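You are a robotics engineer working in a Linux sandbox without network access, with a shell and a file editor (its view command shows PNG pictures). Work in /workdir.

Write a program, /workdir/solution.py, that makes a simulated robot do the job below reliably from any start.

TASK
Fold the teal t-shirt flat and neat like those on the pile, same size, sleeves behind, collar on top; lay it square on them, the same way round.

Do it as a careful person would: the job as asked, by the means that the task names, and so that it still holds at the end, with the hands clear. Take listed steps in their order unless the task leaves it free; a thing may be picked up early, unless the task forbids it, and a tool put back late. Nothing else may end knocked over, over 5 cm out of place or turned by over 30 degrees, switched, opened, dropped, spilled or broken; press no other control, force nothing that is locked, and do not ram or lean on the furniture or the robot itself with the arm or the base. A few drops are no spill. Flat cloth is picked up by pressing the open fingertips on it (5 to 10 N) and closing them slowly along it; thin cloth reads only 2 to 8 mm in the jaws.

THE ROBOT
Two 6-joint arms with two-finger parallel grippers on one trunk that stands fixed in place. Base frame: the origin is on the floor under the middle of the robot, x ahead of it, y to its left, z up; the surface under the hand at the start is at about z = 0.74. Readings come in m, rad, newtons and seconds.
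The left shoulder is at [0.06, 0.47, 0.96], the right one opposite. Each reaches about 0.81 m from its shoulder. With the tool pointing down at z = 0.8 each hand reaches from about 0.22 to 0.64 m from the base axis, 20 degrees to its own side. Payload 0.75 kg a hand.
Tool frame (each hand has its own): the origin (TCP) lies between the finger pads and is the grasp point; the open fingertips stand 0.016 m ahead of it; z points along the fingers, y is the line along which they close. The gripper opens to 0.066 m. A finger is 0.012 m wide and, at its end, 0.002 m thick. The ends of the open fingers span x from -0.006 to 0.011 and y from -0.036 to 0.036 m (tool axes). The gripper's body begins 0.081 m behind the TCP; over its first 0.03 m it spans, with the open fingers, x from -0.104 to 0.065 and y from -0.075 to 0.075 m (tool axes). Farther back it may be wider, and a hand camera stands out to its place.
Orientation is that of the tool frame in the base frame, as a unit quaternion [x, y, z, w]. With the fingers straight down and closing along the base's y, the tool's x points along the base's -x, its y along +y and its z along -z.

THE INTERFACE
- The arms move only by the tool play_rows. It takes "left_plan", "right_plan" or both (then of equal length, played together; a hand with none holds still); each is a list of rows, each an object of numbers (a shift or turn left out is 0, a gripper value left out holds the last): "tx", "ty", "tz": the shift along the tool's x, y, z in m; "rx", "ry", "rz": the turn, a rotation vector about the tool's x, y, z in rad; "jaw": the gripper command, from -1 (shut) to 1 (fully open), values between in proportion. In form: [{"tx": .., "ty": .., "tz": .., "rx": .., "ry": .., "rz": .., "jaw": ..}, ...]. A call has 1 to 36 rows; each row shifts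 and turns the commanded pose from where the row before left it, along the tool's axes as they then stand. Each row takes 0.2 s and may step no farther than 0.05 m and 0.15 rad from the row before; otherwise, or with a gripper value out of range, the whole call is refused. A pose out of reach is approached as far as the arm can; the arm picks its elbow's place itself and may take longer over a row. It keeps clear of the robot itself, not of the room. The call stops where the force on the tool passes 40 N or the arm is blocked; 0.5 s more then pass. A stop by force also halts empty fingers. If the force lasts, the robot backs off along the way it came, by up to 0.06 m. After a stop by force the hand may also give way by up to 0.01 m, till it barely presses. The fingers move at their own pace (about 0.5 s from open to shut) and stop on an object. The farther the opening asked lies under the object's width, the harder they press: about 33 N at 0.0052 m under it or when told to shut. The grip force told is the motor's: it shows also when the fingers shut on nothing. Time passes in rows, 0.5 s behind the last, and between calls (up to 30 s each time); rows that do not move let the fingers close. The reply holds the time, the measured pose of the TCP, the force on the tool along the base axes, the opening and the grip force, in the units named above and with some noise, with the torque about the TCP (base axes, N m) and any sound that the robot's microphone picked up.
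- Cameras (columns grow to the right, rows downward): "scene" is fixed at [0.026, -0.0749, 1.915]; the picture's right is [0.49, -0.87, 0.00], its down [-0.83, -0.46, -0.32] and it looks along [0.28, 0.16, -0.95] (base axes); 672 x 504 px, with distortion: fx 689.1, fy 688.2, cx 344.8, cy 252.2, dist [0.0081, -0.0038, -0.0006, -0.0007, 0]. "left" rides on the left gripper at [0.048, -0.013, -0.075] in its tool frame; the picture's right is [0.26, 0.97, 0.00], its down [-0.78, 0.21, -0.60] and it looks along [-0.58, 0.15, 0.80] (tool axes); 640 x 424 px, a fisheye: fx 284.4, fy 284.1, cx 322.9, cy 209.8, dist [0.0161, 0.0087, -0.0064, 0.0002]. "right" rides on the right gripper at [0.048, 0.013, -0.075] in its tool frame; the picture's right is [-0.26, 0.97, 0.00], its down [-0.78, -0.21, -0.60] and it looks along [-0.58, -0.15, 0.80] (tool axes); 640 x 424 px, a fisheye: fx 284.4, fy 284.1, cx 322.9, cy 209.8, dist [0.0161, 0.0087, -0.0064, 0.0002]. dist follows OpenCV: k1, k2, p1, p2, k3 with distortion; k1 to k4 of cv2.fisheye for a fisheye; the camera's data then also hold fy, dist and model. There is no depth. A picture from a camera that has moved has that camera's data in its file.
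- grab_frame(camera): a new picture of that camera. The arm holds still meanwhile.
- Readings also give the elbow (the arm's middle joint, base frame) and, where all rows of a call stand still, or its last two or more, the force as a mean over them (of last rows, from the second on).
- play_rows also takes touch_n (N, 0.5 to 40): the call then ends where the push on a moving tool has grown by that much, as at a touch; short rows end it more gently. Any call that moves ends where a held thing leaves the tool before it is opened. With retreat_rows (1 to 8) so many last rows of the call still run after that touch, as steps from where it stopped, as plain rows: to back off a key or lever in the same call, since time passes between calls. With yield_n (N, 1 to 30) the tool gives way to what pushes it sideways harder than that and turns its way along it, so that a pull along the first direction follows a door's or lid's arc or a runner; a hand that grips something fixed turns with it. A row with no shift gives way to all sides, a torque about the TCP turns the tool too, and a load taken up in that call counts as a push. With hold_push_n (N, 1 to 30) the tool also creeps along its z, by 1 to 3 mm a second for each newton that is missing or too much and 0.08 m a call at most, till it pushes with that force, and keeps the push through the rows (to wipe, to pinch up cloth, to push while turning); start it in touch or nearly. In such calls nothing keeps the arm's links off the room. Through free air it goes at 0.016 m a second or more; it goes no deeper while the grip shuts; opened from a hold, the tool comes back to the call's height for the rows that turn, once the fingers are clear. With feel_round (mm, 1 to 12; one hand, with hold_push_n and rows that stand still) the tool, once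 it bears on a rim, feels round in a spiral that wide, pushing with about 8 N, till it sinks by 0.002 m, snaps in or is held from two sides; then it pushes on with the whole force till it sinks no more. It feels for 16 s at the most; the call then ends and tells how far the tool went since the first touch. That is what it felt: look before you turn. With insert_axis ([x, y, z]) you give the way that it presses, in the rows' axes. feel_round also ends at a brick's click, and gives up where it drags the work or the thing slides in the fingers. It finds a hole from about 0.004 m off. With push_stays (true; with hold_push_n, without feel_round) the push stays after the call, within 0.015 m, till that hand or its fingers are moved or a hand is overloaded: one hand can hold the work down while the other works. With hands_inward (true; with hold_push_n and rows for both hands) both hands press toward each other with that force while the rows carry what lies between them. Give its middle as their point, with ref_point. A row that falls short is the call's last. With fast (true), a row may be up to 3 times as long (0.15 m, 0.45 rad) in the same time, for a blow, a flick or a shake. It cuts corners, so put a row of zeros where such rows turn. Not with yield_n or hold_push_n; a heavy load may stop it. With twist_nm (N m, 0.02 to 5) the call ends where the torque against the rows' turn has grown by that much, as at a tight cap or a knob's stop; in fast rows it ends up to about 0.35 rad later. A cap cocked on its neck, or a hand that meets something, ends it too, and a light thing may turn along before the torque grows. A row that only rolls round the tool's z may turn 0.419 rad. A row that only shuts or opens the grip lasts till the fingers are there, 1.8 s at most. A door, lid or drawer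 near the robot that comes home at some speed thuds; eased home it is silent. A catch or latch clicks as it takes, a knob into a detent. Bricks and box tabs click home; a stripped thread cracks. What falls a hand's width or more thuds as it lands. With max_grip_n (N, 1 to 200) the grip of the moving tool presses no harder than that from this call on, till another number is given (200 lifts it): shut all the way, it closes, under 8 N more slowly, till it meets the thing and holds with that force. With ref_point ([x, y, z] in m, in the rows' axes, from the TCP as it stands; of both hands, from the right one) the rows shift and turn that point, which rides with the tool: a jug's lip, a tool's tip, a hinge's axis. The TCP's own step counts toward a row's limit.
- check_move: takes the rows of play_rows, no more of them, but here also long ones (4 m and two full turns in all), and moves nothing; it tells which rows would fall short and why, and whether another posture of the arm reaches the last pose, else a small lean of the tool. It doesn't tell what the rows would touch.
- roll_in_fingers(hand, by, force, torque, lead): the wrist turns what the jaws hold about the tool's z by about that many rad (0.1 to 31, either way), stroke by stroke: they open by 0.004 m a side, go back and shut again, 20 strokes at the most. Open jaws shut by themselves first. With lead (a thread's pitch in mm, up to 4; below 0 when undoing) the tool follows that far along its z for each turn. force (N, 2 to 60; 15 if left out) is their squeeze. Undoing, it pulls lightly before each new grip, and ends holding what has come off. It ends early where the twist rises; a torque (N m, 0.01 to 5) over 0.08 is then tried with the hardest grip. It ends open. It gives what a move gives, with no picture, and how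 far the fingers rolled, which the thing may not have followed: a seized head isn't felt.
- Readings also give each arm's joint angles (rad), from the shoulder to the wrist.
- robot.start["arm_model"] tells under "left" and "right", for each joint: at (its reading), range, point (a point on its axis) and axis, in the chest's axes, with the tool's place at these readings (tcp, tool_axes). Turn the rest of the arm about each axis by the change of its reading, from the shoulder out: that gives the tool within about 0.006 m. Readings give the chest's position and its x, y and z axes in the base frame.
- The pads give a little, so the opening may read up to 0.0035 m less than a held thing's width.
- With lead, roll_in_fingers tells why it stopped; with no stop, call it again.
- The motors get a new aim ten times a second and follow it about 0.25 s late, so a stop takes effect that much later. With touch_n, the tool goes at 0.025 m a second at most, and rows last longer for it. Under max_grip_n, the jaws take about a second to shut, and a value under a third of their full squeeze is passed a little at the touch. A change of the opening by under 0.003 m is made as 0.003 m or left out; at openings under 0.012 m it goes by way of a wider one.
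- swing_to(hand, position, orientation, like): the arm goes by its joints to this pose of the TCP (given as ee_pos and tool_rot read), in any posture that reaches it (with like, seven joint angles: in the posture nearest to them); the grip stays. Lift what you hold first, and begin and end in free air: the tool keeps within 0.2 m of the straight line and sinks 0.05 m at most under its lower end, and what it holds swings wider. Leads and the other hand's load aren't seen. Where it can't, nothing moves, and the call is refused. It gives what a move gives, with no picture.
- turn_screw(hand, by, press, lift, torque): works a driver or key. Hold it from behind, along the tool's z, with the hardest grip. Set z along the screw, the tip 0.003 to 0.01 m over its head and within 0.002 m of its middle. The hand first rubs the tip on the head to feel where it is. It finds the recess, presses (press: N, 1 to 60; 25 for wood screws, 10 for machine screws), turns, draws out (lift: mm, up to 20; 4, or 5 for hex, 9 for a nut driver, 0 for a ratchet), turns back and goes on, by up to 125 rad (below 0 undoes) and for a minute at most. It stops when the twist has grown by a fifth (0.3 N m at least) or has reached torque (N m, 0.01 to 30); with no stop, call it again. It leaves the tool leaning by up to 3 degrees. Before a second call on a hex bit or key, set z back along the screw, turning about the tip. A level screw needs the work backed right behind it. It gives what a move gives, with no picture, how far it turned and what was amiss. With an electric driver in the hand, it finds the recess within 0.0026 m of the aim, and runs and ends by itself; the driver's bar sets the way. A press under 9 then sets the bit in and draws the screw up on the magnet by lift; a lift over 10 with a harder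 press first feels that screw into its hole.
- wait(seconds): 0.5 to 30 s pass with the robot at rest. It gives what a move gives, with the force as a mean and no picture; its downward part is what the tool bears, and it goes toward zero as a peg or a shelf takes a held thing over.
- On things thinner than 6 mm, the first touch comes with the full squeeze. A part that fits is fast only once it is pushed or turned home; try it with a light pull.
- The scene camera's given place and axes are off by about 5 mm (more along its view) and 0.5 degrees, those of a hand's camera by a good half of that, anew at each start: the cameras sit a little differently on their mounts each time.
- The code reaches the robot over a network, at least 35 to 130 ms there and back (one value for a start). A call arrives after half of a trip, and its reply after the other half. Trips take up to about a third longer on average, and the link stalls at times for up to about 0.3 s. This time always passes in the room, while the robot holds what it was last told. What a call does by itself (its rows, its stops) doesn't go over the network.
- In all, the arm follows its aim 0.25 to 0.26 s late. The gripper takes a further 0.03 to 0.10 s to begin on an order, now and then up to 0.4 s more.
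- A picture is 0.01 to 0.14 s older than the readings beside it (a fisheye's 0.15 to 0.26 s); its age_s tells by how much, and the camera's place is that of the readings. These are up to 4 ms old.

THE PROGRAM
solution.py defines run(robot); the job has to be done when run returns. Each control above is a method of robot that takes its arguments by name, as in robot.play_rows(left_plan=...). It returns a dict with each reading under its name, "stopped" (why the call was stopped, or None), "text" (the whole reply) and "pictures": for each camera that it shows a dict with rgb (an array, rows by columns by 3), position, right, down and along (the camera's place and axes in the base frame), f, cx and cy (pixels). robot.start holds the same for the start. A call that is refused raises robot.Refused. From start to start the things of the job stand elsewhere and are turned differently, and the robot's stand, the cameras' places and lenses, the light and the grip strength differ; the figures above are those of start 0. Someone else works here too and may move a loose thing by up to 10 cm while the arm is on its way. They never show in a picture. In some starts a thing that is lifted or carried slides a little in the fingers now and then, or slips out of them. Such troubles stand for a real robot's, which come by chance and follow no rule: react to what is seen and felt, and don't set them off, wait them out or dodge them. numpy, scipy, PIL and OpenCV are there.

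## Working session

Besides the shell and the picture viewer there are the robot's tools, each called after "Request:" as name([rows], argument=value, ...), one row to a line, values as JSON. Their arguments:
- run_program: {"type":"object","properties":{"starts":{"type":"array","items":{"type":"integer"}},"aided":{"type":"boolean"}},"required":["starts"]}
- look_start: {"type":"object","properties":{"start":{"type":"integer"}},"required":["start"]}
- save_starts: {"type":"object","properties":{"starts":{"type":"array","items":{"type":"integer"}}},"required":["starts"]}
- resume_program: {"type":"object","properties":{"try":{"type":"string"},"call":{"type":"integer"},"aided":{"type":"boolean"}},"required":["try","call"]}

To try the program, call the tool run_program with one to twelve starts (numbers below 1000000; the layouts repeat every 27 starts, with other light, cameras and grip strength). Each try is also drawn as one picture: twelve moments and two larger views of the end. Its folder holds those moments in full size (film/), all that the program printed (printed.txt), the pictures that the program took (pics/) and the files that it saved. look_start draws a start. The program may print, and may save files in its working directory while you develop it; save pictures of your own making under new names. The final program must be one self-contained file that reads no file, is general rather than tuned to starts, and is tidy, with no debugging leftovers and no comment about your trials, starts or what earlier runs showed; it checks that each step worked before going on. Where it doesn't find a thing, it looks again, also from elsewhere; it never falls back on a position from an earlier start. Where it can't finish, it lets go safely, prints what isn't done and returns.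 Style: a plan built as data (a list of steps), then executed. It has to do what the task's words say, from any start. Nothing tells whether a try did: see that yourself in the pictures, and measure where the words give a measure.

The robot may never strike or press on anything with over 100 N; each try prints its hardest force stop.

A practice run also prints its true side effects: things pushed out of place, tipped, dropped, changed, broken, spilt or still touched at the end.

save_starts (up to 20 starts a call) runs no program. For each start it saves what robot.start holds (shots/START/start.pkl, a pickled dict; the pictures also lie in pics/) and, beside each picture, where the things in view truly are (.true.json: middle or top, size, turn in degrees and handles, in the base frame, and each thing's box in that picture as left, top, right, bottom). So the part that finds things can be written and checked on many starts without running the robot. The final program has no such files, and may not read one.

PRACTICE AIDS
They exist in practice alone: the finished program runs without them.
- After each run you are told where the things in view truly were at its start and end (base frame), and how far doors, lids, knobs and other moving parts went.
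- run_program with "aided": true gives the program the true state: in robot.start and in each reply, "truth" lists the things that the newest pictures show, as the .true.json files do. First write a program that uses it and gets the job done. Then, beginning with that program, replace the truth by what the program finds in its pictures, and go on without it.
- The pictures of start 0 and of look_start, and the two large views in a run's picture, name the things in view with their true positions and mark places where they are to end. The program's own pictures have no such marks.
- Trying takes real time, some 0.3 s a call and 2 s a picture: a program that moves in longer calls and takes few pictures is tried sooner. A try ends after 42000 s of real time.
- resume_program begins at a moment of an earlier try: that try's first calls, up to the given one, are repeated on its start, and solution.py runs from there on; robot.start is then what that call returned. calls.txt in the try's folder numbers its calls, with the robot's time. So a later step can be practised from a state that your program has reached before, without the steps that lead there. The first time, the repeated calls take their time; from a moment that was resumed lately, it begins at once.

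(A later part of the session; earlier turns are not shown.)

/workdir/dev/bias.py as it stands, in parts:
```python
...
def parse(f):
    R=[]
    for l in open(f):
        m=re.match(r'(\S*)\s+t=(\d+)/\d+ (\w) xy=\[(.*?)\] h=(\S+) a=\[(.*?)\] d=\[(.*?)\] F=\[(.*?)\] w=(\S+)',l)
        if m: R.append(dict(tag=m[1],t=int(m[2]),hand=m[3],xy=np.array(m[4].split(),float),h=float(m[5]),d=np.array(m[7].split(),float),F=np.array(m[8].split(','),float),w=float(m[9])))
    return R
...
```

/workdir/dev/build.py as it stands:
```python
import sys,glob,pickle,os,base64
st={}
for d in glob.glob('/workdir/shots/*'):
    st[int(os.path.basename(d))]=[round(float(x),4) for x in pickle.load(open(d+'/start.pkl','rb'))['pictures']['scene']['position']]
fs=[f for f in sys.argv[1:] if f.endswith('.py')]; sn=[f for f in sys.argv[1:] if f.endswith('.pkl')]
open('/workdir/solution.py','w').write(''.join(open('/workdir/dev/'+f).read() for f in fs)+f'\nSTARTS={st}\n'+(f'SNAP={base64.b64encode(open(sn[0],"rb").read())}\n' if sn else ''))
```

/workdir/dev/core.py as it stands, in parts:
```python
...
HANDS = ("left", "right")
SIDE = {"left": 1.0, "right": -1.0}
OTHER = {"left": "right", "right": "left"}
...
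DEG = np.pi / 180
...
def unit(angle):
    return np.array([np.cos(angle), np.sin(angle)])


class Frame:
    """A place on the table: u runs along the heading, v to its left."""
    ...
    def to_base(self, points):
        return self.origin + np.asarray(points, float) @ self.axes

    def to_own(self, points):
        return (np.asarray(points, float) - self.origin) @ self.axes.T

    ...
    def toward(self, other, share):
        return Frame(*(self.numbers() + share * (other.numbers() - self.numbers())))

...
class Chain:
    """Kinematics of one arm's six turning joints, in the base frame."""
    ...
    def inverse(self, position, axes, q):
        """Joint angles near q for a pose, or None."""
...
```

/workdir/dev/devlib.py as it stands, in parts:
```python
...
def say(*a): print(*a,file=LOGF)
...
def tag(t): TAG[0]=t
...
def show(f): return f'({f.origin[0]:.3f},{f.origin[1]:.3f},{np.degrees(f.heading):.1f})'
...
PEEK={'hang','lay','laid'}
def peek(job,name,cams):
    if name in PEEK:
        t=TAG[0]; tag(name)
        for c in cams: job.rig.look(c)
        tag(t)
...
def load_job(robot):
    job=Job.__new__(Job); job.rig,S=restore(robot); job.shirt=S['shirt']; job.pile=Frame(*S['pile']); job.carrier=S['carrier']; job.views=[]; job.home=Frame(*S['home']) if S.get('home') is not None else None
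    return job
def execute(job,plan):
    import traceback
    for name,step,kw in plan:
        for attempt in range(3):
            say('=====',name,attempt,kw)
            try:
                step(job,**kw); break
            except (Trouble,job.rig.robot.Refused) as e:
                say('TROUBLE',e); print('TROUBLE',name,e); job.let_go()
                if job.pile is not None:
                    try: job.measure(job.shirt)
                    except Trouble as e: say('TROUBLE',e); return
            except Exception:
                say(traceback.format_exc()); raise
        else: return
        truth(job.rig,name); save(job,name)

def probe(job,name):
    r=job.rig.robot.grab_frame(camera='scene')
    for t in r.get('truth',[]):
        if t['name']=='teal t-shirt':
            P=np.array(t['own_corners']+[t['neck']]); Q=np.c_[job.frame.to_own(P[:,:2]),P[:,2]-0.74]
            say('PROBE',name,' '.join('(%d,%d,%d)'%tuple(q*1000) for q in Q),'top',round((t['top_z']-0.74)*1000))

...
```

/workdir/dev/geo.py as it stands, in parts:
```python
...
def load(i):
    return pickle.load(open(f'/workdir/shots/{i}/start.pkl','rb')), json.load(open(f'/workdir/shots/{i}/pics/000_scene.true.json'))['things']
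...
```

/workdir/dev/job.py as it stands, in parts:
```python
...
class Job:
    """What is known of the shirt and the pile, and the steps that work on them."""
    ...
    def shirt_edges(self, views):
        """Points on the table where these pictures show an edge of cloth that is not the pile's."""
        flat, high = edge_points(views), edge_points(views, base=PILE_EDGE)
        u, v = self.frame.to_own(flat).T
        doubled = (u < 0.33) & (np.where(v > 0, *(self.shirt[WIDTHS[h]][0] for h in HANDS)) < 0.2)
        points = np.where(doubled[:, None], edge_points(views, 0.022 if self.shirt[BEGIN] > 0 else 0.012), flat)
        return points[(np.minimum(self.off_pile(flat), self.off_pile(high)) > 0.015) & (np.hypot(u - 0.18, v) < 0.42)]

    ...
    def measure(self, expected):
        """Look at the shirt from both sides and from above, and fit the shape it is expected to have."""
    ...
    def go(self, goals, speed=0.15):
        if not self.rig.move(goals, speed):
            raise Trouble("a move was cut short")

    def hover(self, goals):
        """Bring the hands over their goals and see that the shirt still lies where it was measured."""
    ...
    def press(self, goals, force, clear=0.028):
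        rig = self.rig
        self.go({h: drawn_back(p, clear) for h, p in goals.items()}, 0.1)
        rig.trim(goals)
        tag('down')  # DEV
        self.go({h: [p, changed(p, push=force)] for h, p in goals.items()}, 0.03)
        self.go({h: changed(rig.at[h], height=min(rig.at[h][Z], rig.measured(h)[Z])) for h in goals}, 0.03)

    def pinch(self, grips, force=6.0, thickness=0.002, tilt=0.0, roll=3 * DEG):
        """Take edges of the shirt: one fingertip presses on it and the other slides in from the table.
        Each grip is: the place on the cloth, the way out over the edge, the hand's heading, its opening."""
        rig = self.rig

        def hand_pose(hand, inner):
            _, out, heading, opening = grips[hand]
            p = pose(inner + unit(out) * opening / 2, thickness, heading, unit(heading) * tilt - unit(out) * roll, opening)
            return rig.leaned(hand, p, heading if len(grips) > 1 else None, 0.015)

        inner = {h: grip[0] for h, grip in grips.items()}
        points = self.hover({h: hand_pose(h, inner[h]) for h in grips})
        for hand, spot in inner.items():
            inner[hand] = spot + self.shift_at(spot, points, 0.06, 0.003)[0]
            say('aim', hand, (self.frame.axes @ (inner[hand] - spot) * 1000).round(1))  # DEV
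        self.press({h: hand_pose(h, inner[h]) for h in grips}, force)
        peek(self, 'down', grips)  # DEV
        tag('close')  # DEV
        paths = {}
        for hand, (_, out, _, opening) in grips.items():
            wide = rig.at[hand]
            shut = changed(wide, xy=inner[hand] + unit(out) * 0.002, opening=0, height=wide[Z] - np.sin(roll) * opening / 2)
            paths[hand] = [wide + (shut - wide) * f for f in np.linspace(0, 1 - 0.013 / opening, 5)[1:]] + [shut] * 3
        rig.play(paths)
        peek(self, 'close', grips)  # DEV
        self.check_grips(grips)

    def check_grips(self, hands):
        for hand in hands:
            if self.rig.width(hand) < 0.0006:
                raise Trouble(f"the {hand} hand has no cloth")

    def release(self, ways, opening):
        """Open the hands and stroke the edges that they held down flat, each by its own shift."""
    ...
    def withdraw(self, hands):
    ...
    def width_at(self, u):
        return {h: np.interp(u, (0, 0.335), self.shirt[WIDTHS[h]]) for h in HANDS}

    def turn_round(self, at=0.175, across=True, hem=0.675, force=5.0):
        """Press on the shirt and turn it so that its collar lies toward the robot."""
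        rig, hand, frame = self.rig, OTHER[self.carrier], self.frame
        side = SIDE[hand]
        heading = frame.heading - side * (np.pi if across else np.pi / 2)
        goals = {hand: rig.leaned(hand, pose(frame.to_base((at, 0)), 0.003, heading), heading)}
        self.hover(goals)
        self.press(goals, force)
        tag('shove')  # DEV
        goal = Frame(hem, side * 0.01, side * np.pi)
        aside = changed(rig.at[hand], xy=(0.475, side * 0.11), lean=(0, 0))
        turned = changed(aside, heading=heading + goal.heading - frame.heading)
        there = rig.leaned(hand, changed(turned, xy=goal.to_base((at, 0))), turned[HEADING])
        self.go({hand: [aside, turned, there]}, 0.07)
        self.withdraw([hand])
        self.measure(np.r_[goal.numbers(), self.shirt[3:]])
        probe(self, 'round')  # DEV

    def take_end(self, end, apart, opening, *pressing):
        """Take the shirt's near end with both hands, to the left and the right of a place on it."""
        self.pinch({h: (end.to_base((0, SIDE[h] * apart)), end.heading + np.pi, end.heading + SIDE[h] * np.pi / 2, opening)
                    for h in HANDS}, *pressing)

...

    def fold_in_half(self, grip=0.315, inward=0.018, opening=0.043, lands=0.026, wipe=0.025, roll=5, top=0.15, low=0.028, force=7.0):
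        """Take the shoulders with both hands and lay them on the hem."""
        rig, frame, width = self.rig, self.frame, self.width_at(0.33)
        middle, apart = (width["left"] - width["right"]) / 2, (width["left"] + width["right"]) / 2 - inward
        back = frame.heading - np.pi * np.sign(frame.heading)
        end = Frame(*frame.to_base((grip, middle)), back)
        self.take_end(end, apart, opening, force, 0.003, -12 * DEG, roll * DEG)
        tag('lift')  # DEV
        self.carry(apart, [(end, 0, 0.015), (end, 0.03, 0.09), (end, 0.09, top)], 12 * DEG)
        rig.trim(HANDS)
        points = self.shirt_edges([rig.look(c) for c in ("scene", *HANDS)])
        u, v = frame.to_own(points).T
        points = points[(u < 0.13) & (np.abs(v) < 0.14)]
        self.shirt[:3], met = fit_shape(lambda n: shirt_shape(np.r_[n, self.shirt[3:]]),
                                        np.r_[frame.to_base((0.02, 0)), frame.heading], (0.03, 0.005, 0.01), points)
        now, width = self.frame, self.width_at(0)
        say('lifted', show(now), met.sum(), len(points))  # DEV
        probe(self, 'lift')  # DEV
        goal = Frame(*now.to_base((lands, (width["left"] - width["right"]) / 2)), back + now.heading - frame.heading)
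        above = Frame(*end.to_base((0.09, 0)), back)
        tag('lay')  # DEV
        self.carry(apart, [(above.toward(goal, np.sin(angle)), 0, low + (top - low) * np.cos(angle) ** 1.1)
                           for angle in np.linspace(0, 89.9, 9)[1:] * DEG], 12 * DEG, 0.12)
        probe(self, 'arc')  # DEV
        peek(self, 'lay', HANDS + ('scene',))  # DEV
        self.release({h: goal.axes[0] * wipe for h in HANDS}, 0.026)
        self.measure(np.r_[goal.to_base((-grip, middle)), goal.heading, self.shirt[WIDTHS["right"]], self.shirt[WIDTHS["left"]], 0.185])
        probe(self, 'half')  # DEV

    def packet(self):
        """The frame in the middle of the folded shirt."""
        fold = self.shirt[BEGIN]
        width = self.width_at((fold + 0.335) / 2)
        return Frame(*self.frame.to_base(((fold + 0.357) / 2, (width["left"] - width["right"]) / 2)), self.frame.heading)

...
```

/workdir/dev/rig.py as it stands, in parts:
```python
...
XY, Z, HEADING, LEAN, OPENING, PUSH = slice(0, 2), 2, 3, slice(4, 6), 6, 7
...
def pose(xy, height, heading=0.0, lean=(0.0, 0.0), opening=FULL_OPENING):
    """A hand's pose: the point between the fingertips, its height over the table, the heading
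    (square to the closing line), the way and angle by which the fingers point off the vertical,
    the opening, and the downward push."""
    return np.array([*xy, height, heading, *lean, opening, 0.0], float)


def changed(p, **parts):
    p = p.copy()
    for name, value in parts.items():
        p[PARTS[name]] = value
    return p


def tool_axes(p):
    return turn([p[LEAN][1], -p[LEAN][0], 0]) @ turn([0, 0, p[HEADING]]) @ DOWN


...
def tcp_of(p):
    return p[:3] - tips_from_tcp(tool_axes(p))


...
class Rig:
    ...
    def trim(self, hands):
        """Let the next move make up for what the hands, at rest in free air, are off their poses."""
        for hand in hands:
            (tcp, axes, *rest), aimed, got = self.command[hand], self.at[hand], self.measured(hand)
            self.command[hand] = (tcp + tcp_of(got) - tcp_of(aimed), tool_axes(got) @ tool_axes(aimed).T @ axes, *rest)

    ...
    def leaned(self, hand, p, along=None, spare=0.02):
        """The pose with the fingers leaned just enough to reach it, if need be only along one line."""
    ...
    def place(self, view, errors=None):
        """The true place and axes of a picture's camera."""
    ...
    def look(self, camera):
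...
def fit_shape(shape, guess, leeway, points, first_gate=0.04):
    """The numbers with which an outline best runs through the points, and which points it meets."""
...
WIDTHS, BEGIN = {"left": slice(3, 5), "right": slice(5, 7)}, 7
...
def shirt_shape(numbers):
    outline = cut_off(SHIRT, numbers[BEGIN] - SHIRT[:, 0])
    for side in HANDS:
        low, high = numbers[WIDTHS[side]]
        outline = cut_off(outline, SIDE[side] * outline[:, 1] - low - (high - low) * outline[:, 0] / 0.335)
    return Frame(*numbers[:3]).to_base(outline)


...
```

View /workdir/pics/m.png

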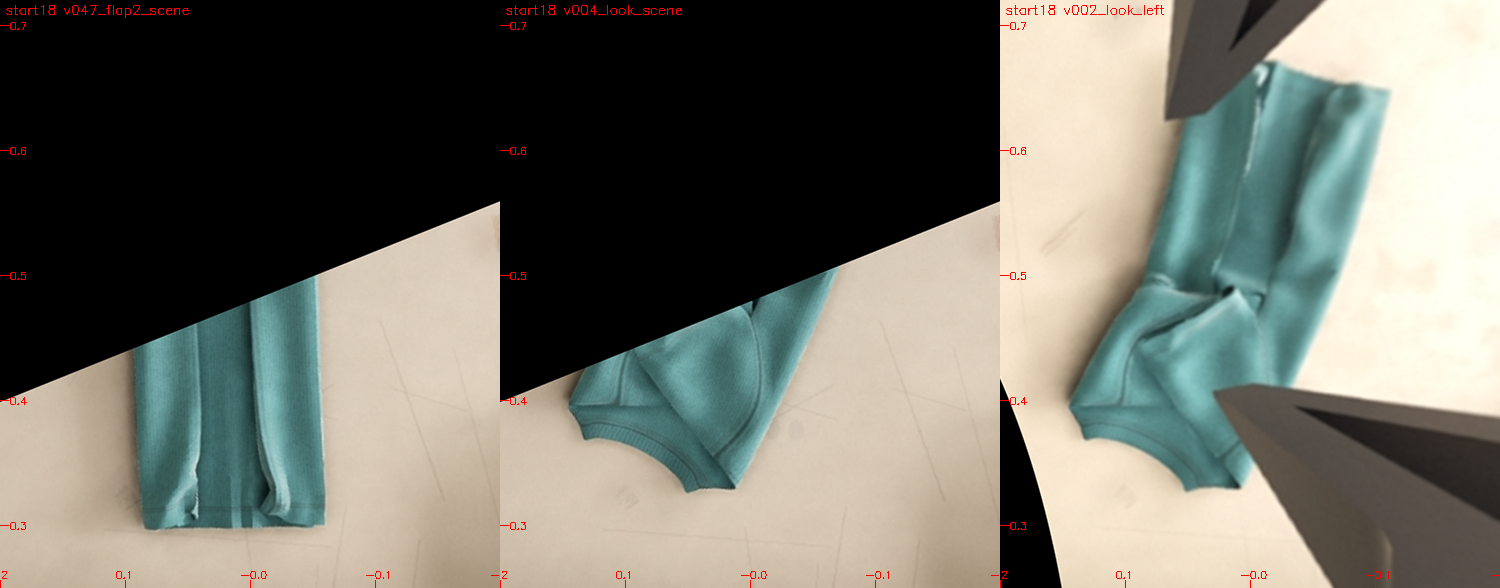

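```bash
cd /workdir/dev && python3 - <<'E'
j=open('job.py').read()
a=j.index('    def turn_round('); b=j.index('    def take_end')
j=j[:a]+j[b:]
a=j.index('    def fold_in_half('); b=j.index('    def packet')
j=j[:a]+'''    def fold_in_half(self, grip=0.314, inward=0.021, opening=0.043, lands=0.026, wipe=0.025, roll=2, top=0.15, low=0.028,
                     force=7.0, splay=35, tilt=32):
        """Take the shoulders with both hands and lay them on the hem."""
        rig, frame, width = self.rig, self.frame, self.width_at(0.33)
        across = {h: SIDE[h] * (width[h] - inward) for h in HANDS}
        self.pinch({h: (frame.to_base((grip, across[h])), frame.heading + SIDE[h] * splay * DEG,
                        frame.heading + SIDE[h] * (splay - 90) * DEG, opening) for h in HANDS},
                   force, 0.003, tilt * DEG, roll * DEG)

        def carry(way):
            def held(hand, place, u, height, share):
                heading = place.heading + SIDE[hand] * (splay * (1 - 2 * share) - 90) * DEG
                return rig.leaned(hand, pose(place.to_base((u, across[hand])), height, heading,
                                             unit(heading) * tilt * DEG, 0), spare=0.015)

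            self.go({h: [held(h, *point) for point in way] for h in HANDS}, 0.1)
            self.check_grips(HANDS)

        tag('lift')  # DEV
        carry([(frame, grip, 0.015, 0), (frame, grip - 0.035, 0.09, 0.2), (frame, grip - 0.1, top, 0.4)])
        rig.trim(HANDS)
        points = self.shirt_edges([rig.look(c) for c in ("scene", *HANDS)])
        u, v = frame.to_own(points).T
        points = points[(u < 0.13) & (np.abs(v) < 0.14)]
        self.shirt[:3], met = fit_shape(lambda n: shirt_shape(np.r_[n, self.shirt[3:]]),
                                        np.r_[frame.to_base((0.01, 0)), frame.heading], (0.03, 0.005, 0.01), points)
        now, hem = self.frame, self.width_at(0)
        say('lifted', show(now), met.sum(), len(points))  # DEV
        probe(self, 'lift')  # DEV
        aside = (hem["left"] - hem["right"] - width["left"] + width["right"]) / 2
        goal = Frame(*now.to_base((lands, aside)), now.heading)
        above = Frame(*frame.to_base((grip - 0.1, 0)), frame.heading)
        tag('lay')  # DEV
        carry([(above.toward(goal, np.sin(angle)), 0, low + (top - low) * np.cos(angle) ** 1.1, 0.4 + 0.6 * np.sin(angle))
               for angle in np.linspace(0, 89.9, 9)[1:] * DEG])
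        probe(self, 'arc')  # DEV
        peek(self, 'lay', HANDS + ('scene',))  # DEV
        self.release({h: unit(now.heading + SIDE[h] * (180 - splay) * DEG) * wipe for h in HANDS}, 0.026)
        self.measure(np.r_[goal.to_base((grip, 0)), goal.heading - SIDE[self.carrier] * np.pi,
                           self.shirt[WIDTHS["right"]], self.shirt[WIDTHS["left"]], 0.185])
        probe(self, 'half')  # DEV

    def turn_round(self, far=0.595, force=5.0):
        """Press on the folded shirt, turn it so that its collar lies away from the robot, and slide it out."""
        rig, hand, start = self.rig, OTHER[self.carrier], self.packet()
        side, middle = SIDE[hand], self.frame.to_own(start.origin)
        goal = Frame(far, side * 0.02, 0)
        heading = start.heading - side * (np.pi + 30 * DEG)
        goals = {hand: rig.leaned(hand, pose(start.origin, 0.004, heading + side * np.pi), heading)}
        goals = {hand: rig.leaned(hand, pose(start.origin, 0.004, heading), heading)}
        self.hover(goals)
        self.press(goals, force)
        tag('shove')  # DEV
        aside = changed(rig.at[hand], xy=(0.45, side * 0.08), lean=(0, 0))
        turned = changed(aside, heading=heading + goal.heading - start.heading)
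        there = rig.leaned(hand, changed(turned, xy=goal.origin), turned[HEADING])
        self.go({hand: [aside, turned, there]}, 0.07)
        self.withdraw([hand])
        self.measure(np.r_[goal.to_base(-middle), goal.heading, self.shirt[3:]])
        probe(self, 'round')  # DEV

'''+j[b:]
j=j.replace('''        heading = start.heading - side * (np.pi + 30 * DEG)
        goals = {hand: rig.leaned(hand, pose(start.origin, 0.004, heading + side * np.pi), heading)}
''','''        heading = start.heading - side * 30 * DEG
''').replace('goal.heading - SIDE[self.carrier] * np.pi,','goal.heading + SIDE[self.carrier] * np.pi,')
open('job.py','w').write(j)
E
grep -n "heading = start.heading" job.py
cat > e23.py <<'E'

def run(robot):
    job=load_job(robot)
    execute(job,[('half',Job.fold_in_half,{}),('round',Job.turn_round,{}),('fetch',Job.fetch_pile,{}),('onpile',Job.lay_on_pile,{})])
E
sed -i 's/for attempt in range(3):/for attempt in range(TRIES):/; s/^PEEK=.*/PEEK={"hang","lay","laid"}; TRIES=1/' devlib.py
python3 - <<'E'
import os; os.chdir('/workdir/dev')
exec(open('pl.py').read().split("if __name__")[0])
S=pickle.load(open('../runs/018_start18/snap_flap2.pkl','rb'))
c=Chain.__new__(Chain); c.__dict__=S['chain']['left']; q=S['command']['left'][2]
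for a in np.arange(-30,-241,-30):
    p=pose((0.42,0.03),0.01,a*DEG); q=c.inverse(tcp_of(p),tool_axes(p),q); print(a,np.degrees(q).round(0))
E
```

```text
365:        heading = start.heading - side * 30 * DEG
-30 [51. 58. 52.  0. 70. 21.]
-60 [51. 58. 52. -0. 70. -9.]
-90 [ 51.  58.  52.  -0.  70. -39.]
-120 [ 51.  58.  52.  -0.  70. -69.]
-150 [ 51.  58.  52.  -0.  70. -99.]
-180 [  51.   58.   52.   -0.   70. -129.]
-210 [  51.   58.   52.   -0.   70. -159.]
-240 [  51.   58.   52.    0.   70. -189.]
```

```bash
cd /workdir/dev && sed -i 's/heading = start.heading - side \* 30 \* DEG/heading = start.heading - side * 20 * DEG/' job.py && python3 build.py core.py rig.py devlib.py job.py e23.py ../runs/018_start18/snap_flap2.pkl && python3 -c "import ast;ast.parse(open('/workdir/solution.py').read())"
```

```text
(no output)
```

Request:
resume_program(try="018_start18", call=144, aided=true)

```text
start 18: the program ran to its end; ended at 237 s after 22 calls; force stops 0; side effects: none; picture: runs/031_start18/film.png
truly, at the start (base frame, m): teal t-shirt middle [0.399, 0.023, 0.742], its own corners (two of the hem, then the upper outer ends) [[0.234, -0.133, 0.742], [0.202, 0.135, 0.745], [0.46, 0.242, 0.743], [0.511, -0.174, 0.743]], the middle of its top edge [0.558, 0.043, 0.742], 100% lying open; folded teal t-shirt middle [0.328, -0.321, 0.77], turned -83.0 degrees; folded teal t-shirt middle [0.328, -0.326, 0.75], turned -86.0 degrees
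truly, at the end (base frame, m): teal t-shirt middle [0.483, 0.023, 0.747], its own corners (two of the hem, then the upper outer ends) [[0.318, -0.01, 0.755], [0.32, 0.052, 0.757], [0.572, -0.02, 0.753], [0.565, 0.074, 0.749]], the middle of its top edge [0.637, 0.022, 0.742], 52% lying open; folded teal t-shirt middle [0.328, -0.321, 0.77], turned -83.0 degrees; folded teal t-shirt middle [0.328, -0.326, 0.75], turned -86.0 degrees
TROUBLE half the right hand has no cloth
```

```bash
cd /workdir/runs && cut -c1-200 031_start18/log.txt | head -18; python3 ../dev/vm.py 3 crop=0.45,0.72,-0.14,0.16 031_start18/v001_over_left.pkl:o 031_start18/v002_over_right.pkl:o  031_start18/v004_look_right.pkl:o 031_start18/v001_over_left.pkl:r 031_start18/v002_over_right.pkl:r 031_start18/v003_look_left.pkl:o
```

```text
===== half 0 {}
over     t=203/4 l xy=[0.603 0.13 ] h=74.0 a=[-54.  19. -30.] d=[-1.7  0.3  1.4] F=[-6.1, 3.9, 1.8] w=65.5 g=0
over     t=203/4 r xy=[ 0.599 -0.09 ] h=58.2 a=[56. 25. 42.] d=[-0.8  5.4 -1. ] F=[-4.9, -2.7, 2.3] w=65.9 g=0
hover 118 100 177 [-6.1 -4.9]
aim left [-2.3  0.5]
aim right [-2.7 -3.5]
over     t=207/8 l xy=[0.62  0.102] h=26.9 a=[-54.  19. -30.] d=[-0.5 -1.2  1. ] F=[-8.4, 4.4, 2.0] w=42.5 g=0
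over     t=207/8 r xy=[ 0.619 -0.061] h=22.2 a=[56. 25. 41.] d=[-0.9  1.5  0.7] F=[-6.5, -3.0, 2.5] w=42.9 g=0
down     t=209/18 l xy=[0.632 0.09 ] h=1.9 a=[-53.  19. -29.] d=[ 3.3  0.3 -1.1] F=[-9.0, 5.2, 11.0] w=42.9 g=1
down     t=209/18 r xy=[ 0.631 -0.048] h=0.4 a=[55. 25. 41.] d=[ 0.2 -3.2 -2.6] F=[-4.6, -3.7, 10.8] w=42.9 g=0
down     t=210/22 l xy=[0.632 0.089] h=2.2 a=[-53.  19. -29.] d=[ 3.1 -0.3  0.3] F=[-5.2, 4.0, 11.6] w=42.5 g=0
down     t=210/22 r xy=[ 0.632 -0.047] h=1.1 a=[55. 25. 41.] d=[ 1.6 -2.2  0.7] F=[-7.4, -3.9, 12.8] w=42.9 g=1
close    t=212/38 l xy=[0.62  0.084] h=2.4 a=[-53.  19. -29.] d=[6.7 5.9 1.2] F=[9.4, -4.1, 5.1] w=2.2 g=6
close    t=212/38 r xy=[ 0.62  -0.042] h=2.8 a=[55. 26. 41.] d=[ 5.7 -7.6  3.2] F=[8.5, 2.8, 4.1] w=0.0 g=25
TROUBLE the right hand has no cloth
close    t=213/48 l xy=[0.619 0.082] h=3.7 a=[-53.  19. -29.] d=[6.  4.  2.5] F=[-2.5, 2.2, -0.5] w=2.2 g=6
close    t=213/48 r xy=[ 0.62  -0.042] h=3.0 a=[55. 26. 41.] d=[ 5.7 -7.8  3.3] F=[0.6, 0.5, 0.2] w=0.0 g=25
close    t=220/95 l xy=[0.617 0.078] h=5.2 a=[-54.  19. -30.] d=[3.9 0.1 4. ] F=[3.3, -0.5, -0.8] w=30.3 g=0
```

View /workdir/pics/m.png

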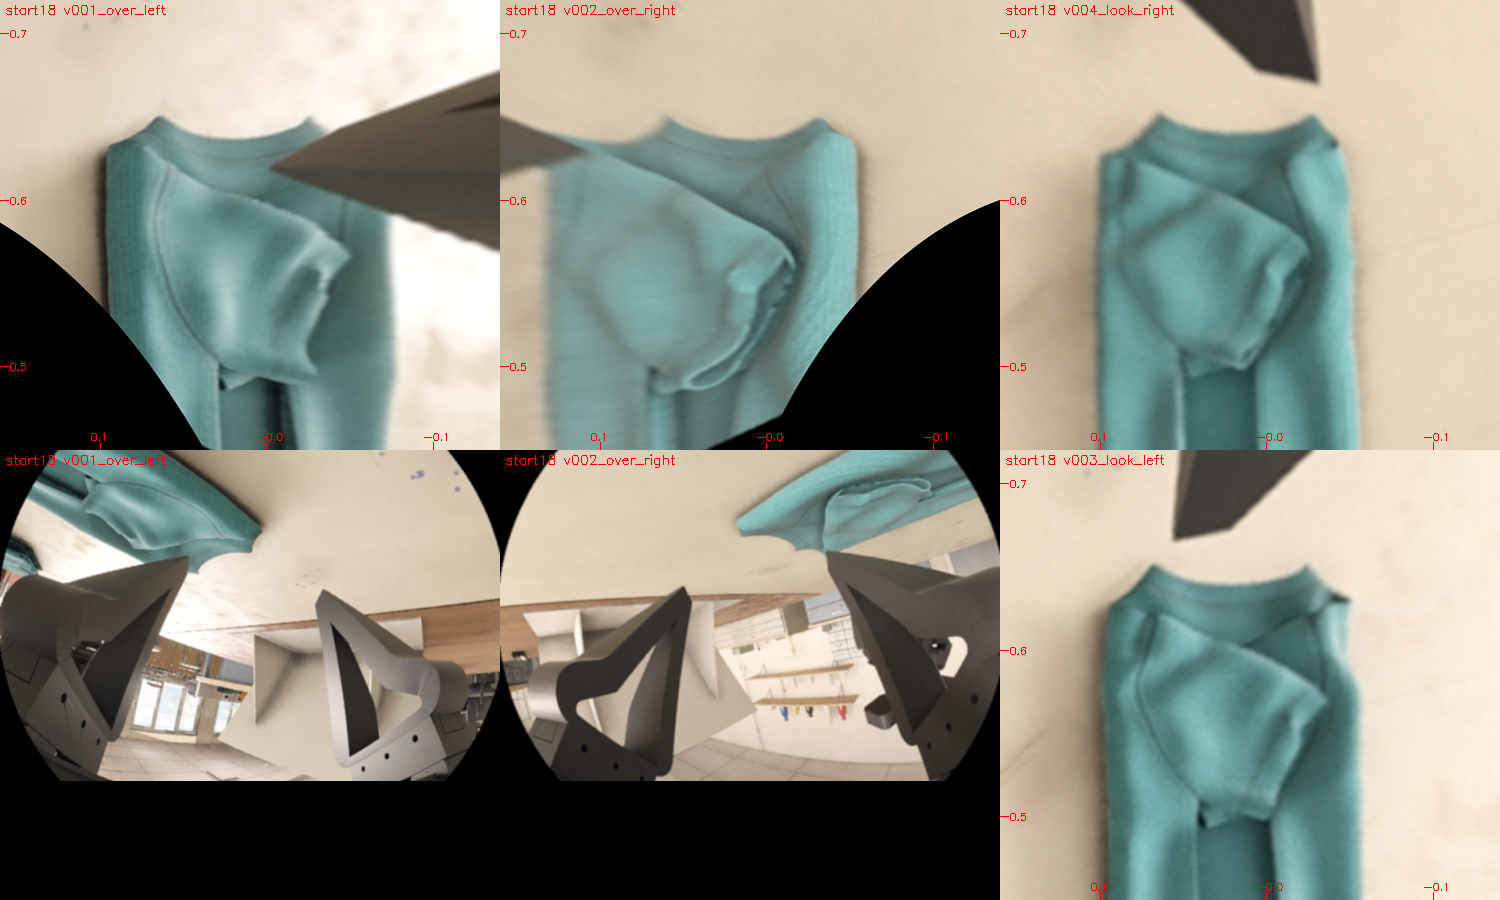

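```bash
cd /workdir/dev && python3 - <<'E'
j=open('job.py').read()
j=j.replace("tilt=0.0, roll=3 * DEG):","tilt=0.0, roll=3 * DEG, lead=-0.002):").replace("xy=inner[hand] + unit(out) * 0.002, opening=0","xy=inner[hand] - unit(out) * lead, opening=0")
j=j.replace("force, 0.003, tilt * DEG, roll * DEG)","force, 0.003, tilt * DEG, roll * DEG, lead)")
j=j.replace("grip=0.314, inward=0.021, opening=0.043","grip=0.313, inward=0.025, opening=0.048").replace("force=7.0, splay=35, tilt=32","force=5.0, splay=24, tilt=30, lead=0.003")
open('job.py','w').write(j)
E
cat > e23.py <<'E'

def nearer(self,x=0.255):
    rig,hand,frame=self.rig,'left',self.frame
    p=rig.leaned(hand,pose(frame.to_base((0.12,0.008)),0.003,0),0)
    self.hover({hand:p}); self.press({hand:p},5.0)
    self.go({hand:changed(rig.at[hand],xy=p[XY]+(x-frame.origin[0],-0.008))},0.06)
    self.withdraw([hand]); self.measure(np.r_[x,self.shirt[1]-0.008,self.shirt[2:]])
def run(robot):
    job=load_job(robot); PEEK.add('close')
    execute(job,[('near',nearer,{}),('half',Job.fold_in_half,{}),('round',Job.turn_round,{}),('fetch',Job.fetch_pile,{}),('onpile',Job.lay_on_pile,{})])
E
python3 build.py core.py rig.py devlib.py job.py e23.py ../runs/018_start18/snap_flap2.pkl && python3 -c "import ast;ast.parse(open('/workdir/solution.py').read())"
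```

```text
(no output)
```

Request:
resume_program(try="018_start18", call=144, aided=true)

```text
start 18: the program ran to its end; ended at 386 s after 123 calls; force stops 0; side effects: club pile was pushed out of place; picture: runs/032_start18/film.png
truly, at the start (base frame, m): teal t-shirt middle [0.399, 0.023, 0.742], its own corners (two of the hem, then the upper outer ends) [[0.234, -0.133, 0.742], [0.202, 0.135, 0.745], [0.46, 0.242, 0.743], [0.511, -0.174, 0.743]], the middle of its top edge [0.558, 0.043, 0.742], 100% lying open; folded teal t-shirt middle [0.328, -0.321, 0.77], turned -83.0 degrees; folded teal t-shirt middle [0.328, -0.326, 0.75], turned -86.0 degrees
truly, at the end (base frame, m): teal t-shirt middle [0.497, 0.05, 0.768], its own corners (two of the hem, then the upper outer ends) [[0.539, 0.108, 0.751], [0.557, 0.053, 0.755], [0.488, 0.07, 0.75], [0.502, 0.026, 0.752]], the middle of its top edge [0.56, 0.097, 0.747], 23% lying open
TROUBLE onpile a move was cut short
```

```bash
cd /workdir/runs && cut -c1-200 032_start18/log.txt | grep -v -E "^(look|up|pile|   TRU|SNAP)" | sed -n 8,90p; ls 032_start18 | grep ^v | tr '\n' ' '
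```

```text
found (0.264,-0.003,1.3) [ 84.  89.  63.  57. -10.] 364 402
===== half 0 {}
over     t=228/58 l xy=[0.581 0.115] h=76.8 a=[-65.  11. -28.] d=[-0.2 -2.9  0.2] F=[-8.0, 4.0, 1.1] w=65.5 g=0
over     t=228/58 r xy=[ 0.577 -0.09 ] h=65.8 a=[68. 14. 41.] d=[-1.9  2.9  1.2] F=[-6.0, -2.6, 1.9] w=65.9 g=0
hover 137 121 176 [-5.4 -5.4]
aim left [-2.2  0.9]
aim right [-3.2 -3.7]
over     t=232/62 l xy=[0.59  0.092] h=28.0 a=[-64.  11. -28.] d=[ 0.8 -0.4  0.8] F=[-8.1, 4.5, 2.5] w=47.7 g=0
over     t=232/62 r xy=[ 0.59  -0.057] h=22.4 a=[67. 14. 38.] d=[-0.4  1.5 -1.9] F=[-7.5, -3.8, 2.5] w=47.7 g=0
down     t=234/74 l xy=[0.596 0.081] h=1.9 a=[-64.  11. -28.] d=[ 1.7  1.8 -1.1] F=[-6.8, 4.5, 9.0] w=47.7 g=1
down     t=234/74 r xy=[ 0.597 -0.042] h=1.2 a=[66. 14. 38.] d=[ 1.  -1.2 -1.8] F=[-2.3, -3.3, 5.6] w=47.7 g=0
down     t=234/82 l xy=[0.597 0.08 ] h=2.4 a=[-64.  11. -28.] d=[2.5 0.9 0.5] F=[-8.6, 5.5, 11.0] w=47.7 g=1
down     t=234/82 r xy=[ 0.598 -0.043] h=1.4 a=[66. 14. 38.] d=[ 1.7 -1.3  0.2] F=[-7.4, -4.8, 9.5] w=48.1 g=0
close    t=237/104 l xy=[0.577 0.074] h=3.1 a=[-64.  12. -28.] d=[6.2 6.3 2. ] F=[9.2, -5.2, 4.1] w=3.0 g=8
close    t=237/104 r xy=[ 0.578 -0.037] h=1.5 a=[67. 14. 38.] d=[ 6.9 -6.7  1.1] F=[8.3, 3.3, 1.4] w=3.3 g=6
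lift     t=242/152 l xy=[0.474 0.068] h=145.2 a=[-84.   4. -30.] d=[-0.8  2.4 -4.8] F=[6.8, -5.5, -1.2] w=2.6 g=7
lift     t=242/152 r xy=[ 0.479 -0.03 ] h=148.1 a=[86.  2. 30.] d=[ 2.   0.6 -1.9] F=[8.2, 5.8, -1.6] w=3.0 g=6
lifted (0.273,0.002,1.0) 154 156
PROBE lift (3,-13,14) (9,43,17) (159,-22,87) (190,57,89) (222,11,156) top 163
lay      t=249/196 l xy=[0.298 0.06 ] h=30.2 a=[-113.  -12.  -27.] d=[-0.1 -1.8  2.1] F=[0.0, -2.2, 2.1] w=2.6 g=7
lay      t=249/196 r xy=[ 0.298 -0.036] h=33.9 a=[115. -12.  27.] d=[-1.4 -1.4  5.8] F=[1.6, -0.1, 2.4] w=3.0 g=6
PROBE arc (2,-13,12) (8,38,16) (64,-5,5) (76,43,18) (24,9,47) top 60
open     t=253/237 l xy=[0.267 0.072] h=32.0 a=[-113.  -12.  -28.] d=[ 1.5 -3.6 -0.1] F=[3.4, -4.3, -4.4] w=26.3 g=0
open     t=253/237 r xy=[ 0.267 -0.051] h=31.6 a=[115. -13.  27.] d=[-0.2 -1.3 -0.5] F=[4.3, 4.8, -4.0] w=26.3 g=0
found (0.612,0.003,-179.8) [ 68.  63.  89.  87. 185.] 227 282
PROBE half (337,14,11) (331,-40,15) (274,3,5) (263,-45,19) (345,-6,16) top 37
===== round 0 {}
over     t=273/258 l xy=[0.342 0.013] h=90.7 a=[-200.    0.   -0.] d=[ 1.1 -0.6  1.7] F=[-5.1, 7.4, -0.3] w=65.9 g=0
hover 109 112 145 [-8.8 -0.2]
over     t=276/262 l xy=[0.341 0.013] h=32.1 a=[-200.   -0.   -0.] d=[ 0.5 -0.4  0.1] F=[-0.6, -2.0, 1.0] w=65.9 g=0
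down     t=278/278 l xy=[0.341 0.013] h=7.1 a=[-200.    0.   -0.] d=[ 0.4 -0.7  3.1] F=[-2.5, 4.6, 14.7] w=65.9 g=0
down     t=279/286 l xy=[0.341 0.013] h=7.6 a=[-200.    0.    0.] d=[ 0.8 -0.7  3.6] F=[-1.9, 4.1, 13.9] w=65.9 g=0
shove    t=287/363 l xy=[0.456 0.08 ] h=7.5 a=[-39.   0.  -0.] d=[ 5.6 -0.   3.5] F=[1.5, -0.1, 13.0] w=65.5 g=0
shove    t=290/401 l xy=[0.591 0.012] h=6.7 a=[-20.  39. -15.] d=[-3.5 -8.3  2.7] F=[-7.3, 5.8, 12.3] w=65.9 g=0
found (0.320,0.049,-3.7) [ 71.  67.  86.  90. 184.] 125 193
PROBE round (330,16,11) (322,-38,14) (266,6,6) (255,-36,11) (336,-2,9) top 36
===== fetch 0 {}
goal (0.378,0.035,-3.7)
topile   t=315/430 r xy=[ 0.328 -0.325] h=131.9 a=[17. -0.  0.] d=[-1.4 -0.1  3.9] F=[-1.6, -0.1, 2.0] w=65.9 g=0
topile   t=316/430 r xy=[ 0.33  -0.323] h=73.3 a=[17. -0.  0.] d=[1.4 1.1 0.3] F=[0.8, 1.1, 2.1] w=65.9 g=0
down     t=318/432 r xy=[ 0.326 -0.326] h=33.7 a=[17. -0. -0.] d=[-2.6 -1.4 -4.3] F=[1.4, 1.2, 1.5] w=65.9 g=0
down     t=319/434 r xy=[ 0.326 -0.326] h=32.1 a=[17. -0. -0.] d=[-2.8 -2.  -1.6] F=[-2.5, -2.3, 17.6] w=65.9 g=0
slide    t=326/444 r xy=[0.393 0.026] h=33.1 a=[ 5.  8. -0.] d=[15.1 -9.6 -0.7] F=[-3.0, -11.4, 15.0] w=65.1 g=0
PPROBE fetch (0.392,0.031,-5.0) 2 (256,35,-29) (250,-19,-26) (193,24,-34) (183,-19,-29) (263,17,-31) (181,6,-27) top -4
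===== onpile 0 {}
over     t=344/459 l xy=[0.499 0.096] h=86.7 a=[ 86.   4. -16.] d=[-2.   1.1  1.3] F=[-6.5, 5.1, 0.6] w=65.9 g=0
over     t=344/459 r xy=[ 0.492 -0.041] h=81.9 a=[-94.   6.  15.] d=[-0.9 -1.4 -3.5] F=[-6.3, -5.2, 1.0] w=65.9 g=0
hover 159 128 287 [2.5 0. ]
aim left [-1.6 -2.3]
aim right [-0.1  1.8]
over     t=348/463 l xy=[0.506 0.075] h=33.0 a=[ 86.   4. -16.] d=[ 2.8 -1.8  2.1] F=[-4.9, 5.0, 2.9] w=34.0 g=0
over     t=348/463 r xy=[ 0.5   -0.023] h=30.7 a=[-94.   6.  16.] d=[ 1.3 -0.  -0.1] F=[-6.7, -6.6, 1.7] w=34.0 g=0
down     t=350/484 l xy=[0.516 0.072] h=5.3 a=[ 88.   5. -17.] d=[10.8  3.1  1.3] F=[0.2, 3.2, 11.9] w=33.3 g=0
down     t=350/484 r xy=[ 0.508 -0.018] h=5.0 a=[-95.   6.  16.] d=[ 7.2 -3.1  1. ] F=[-5.3, -4.9, 10.4] w=33.7 g=0
down     t=350/496 l xy=[0.515 0.071] h=4.6 a=[ 88.   5. -17.] d=[9.8 2.5 0.6] F=[-0.3, 4.0, 10.8] w=33.7 g=0
down     t=350/496 r xy=[ 0.507 -0.018] h=4.3 a=[-95.   6.  16.] d=[ 6.2 -2.5  0.3] F=[-4.0, -6.5, 10.3] w=34.0 g=0
close    t=353/524 l xy=[0.522 0.067] h=4.6 a=[ 86.   4. -17.] d=[ 1.7 -0.8  2.1] F=[-8.8, 6.2, 15.1] w=7.0 g=16
close    t=353/524 r xy=[ 0.514 -0.014] h=4.8 a=[-93.   6.  16.] d=[-1.8  2.3  2.3] F=[-8.2, -7.2, 13.3] w=6.7 g=11
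lift     t=359/598 l xy=[0.447 0.056] h=75.1 a=[133.   3.  -7.] d=[117.4  28.9  -4.9] F=[4.8, -4.3, -2.1] w=6.3 g=14
lift     t=359/598 r xy=[0.478 0.009] h=75.8 a=[-43.   4.  18.] d=[ 79.4 -72.3  -4.2] F=[12.1, 7.5, -2.7] w=4.4 g=4
     | left hand out of reach, approached as far as the arm can: row 15 (row 15: joint 6 at its end (1 is at the shoulder); short by 0.01 m and 0.122 rad)
TROUBLE a move was cut short
lift     t=360/610 l xy=[0.448 0.055] h=69.6 a=[133.   4.  -7.] d=[ 1.5 -1.3 11.6] F=[0.1, 0.2, 1.5] w=6.3 g=13
lift     t=360/610 r xy=[0.481 0.01 ] h=71.9 a=[-42.   5.  18.] d=[ 2.4  1.2 13.9] F=[-0.9, -5.4, 1.4] w=4.4 g=4
lift     t=366/658 l xy=[0.447 0.054] h=67.6 a=[133.   4.  -7.] d=[ 0.2 -1.6  9.6] F=[-0.5, 0.5, 1.3] w=30.3 g=0
lift     t=366/658 r xy=[0.48  0.011] h=70.0 a=[-42.   5.  18.] d=[ 1.5  1.5 12. ] F=[-5.4, -9.6, 0.6] w=30.3 g=0
found (0.354,0.282,-57.7) [ 75.  78.  86.  95. 201.] 72 180
v001_over_left.pkl v002_look_left.pkl v003_look_right.pkl v004_look_scene.pkl v005_near_scene.pkl v006_over_left.pkl v007_over_right.pkl v008_close_left.pkl v009_close_right.pkl v010_lift_scene.pkl v011_lift_left.pkl v012_lift_right.pkl v013_lay_left.pkl v014_lay_right.pkl v015_lay_scene.pkl v016_look_left.pkl v017_look_right.pkl v018_look_scene.pkl v019_half_scene.pkl v020_over_left.pkl v021_look_left.pkl v022_look_right.pkl v023_look_scene.pkl v024_round_scene.pkl v025_pile_right.pkl v026_pile_right.pkl v027_pile_right.pkl v028_pile_right.pkl v029_fetch_scene.pkl v030_over_left.pkl v031_over_right.pkl v032_close_left.pkl v033_close_right.pkl v034_look_left.pkl v035_look_right.pkl v036_look_scene.pkl 
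```

```bash
cd /workdir/runs && grep "^pile (" 032_start18/log.txt; d=032_start18; python3 ../dev/vm.py 4 crop=0.2,0.5,-0.14,0.16 z=0.76 $d/v010_lift_scene.pkl $d/v015_lay_scene.pkl $d/v016_look_left.pkl:o $d/v017_look_right.pkl:o $d/v018_look_scene.pkl $d/v008_close_left.pkl:r $d/v011_lift_left.pkl:r $d/v013_lay_left.pkl:r; cp ../pics/m.png ../pics/m1.png; python3 ../dev/vm.py 4 crop=0.42,0.72,-0.14,0.16 z=0.76 $d/v021_look_left.pkl:o $d/v022_look_right.pkl:o $d/v027_pile_right.pkl:r $d/v030_over_left.pkl:r; python3 -c "
import cv2,numpy as np
cv2.imwrite('../pics/m.png',np.vstack([cv2.imread('../pics/m1.png'),cv2.imread('../pics/m.png')]))"
```

```text
pile (0.329,-0.324,7.3)
pile (0.377,0.039,128.1)
```

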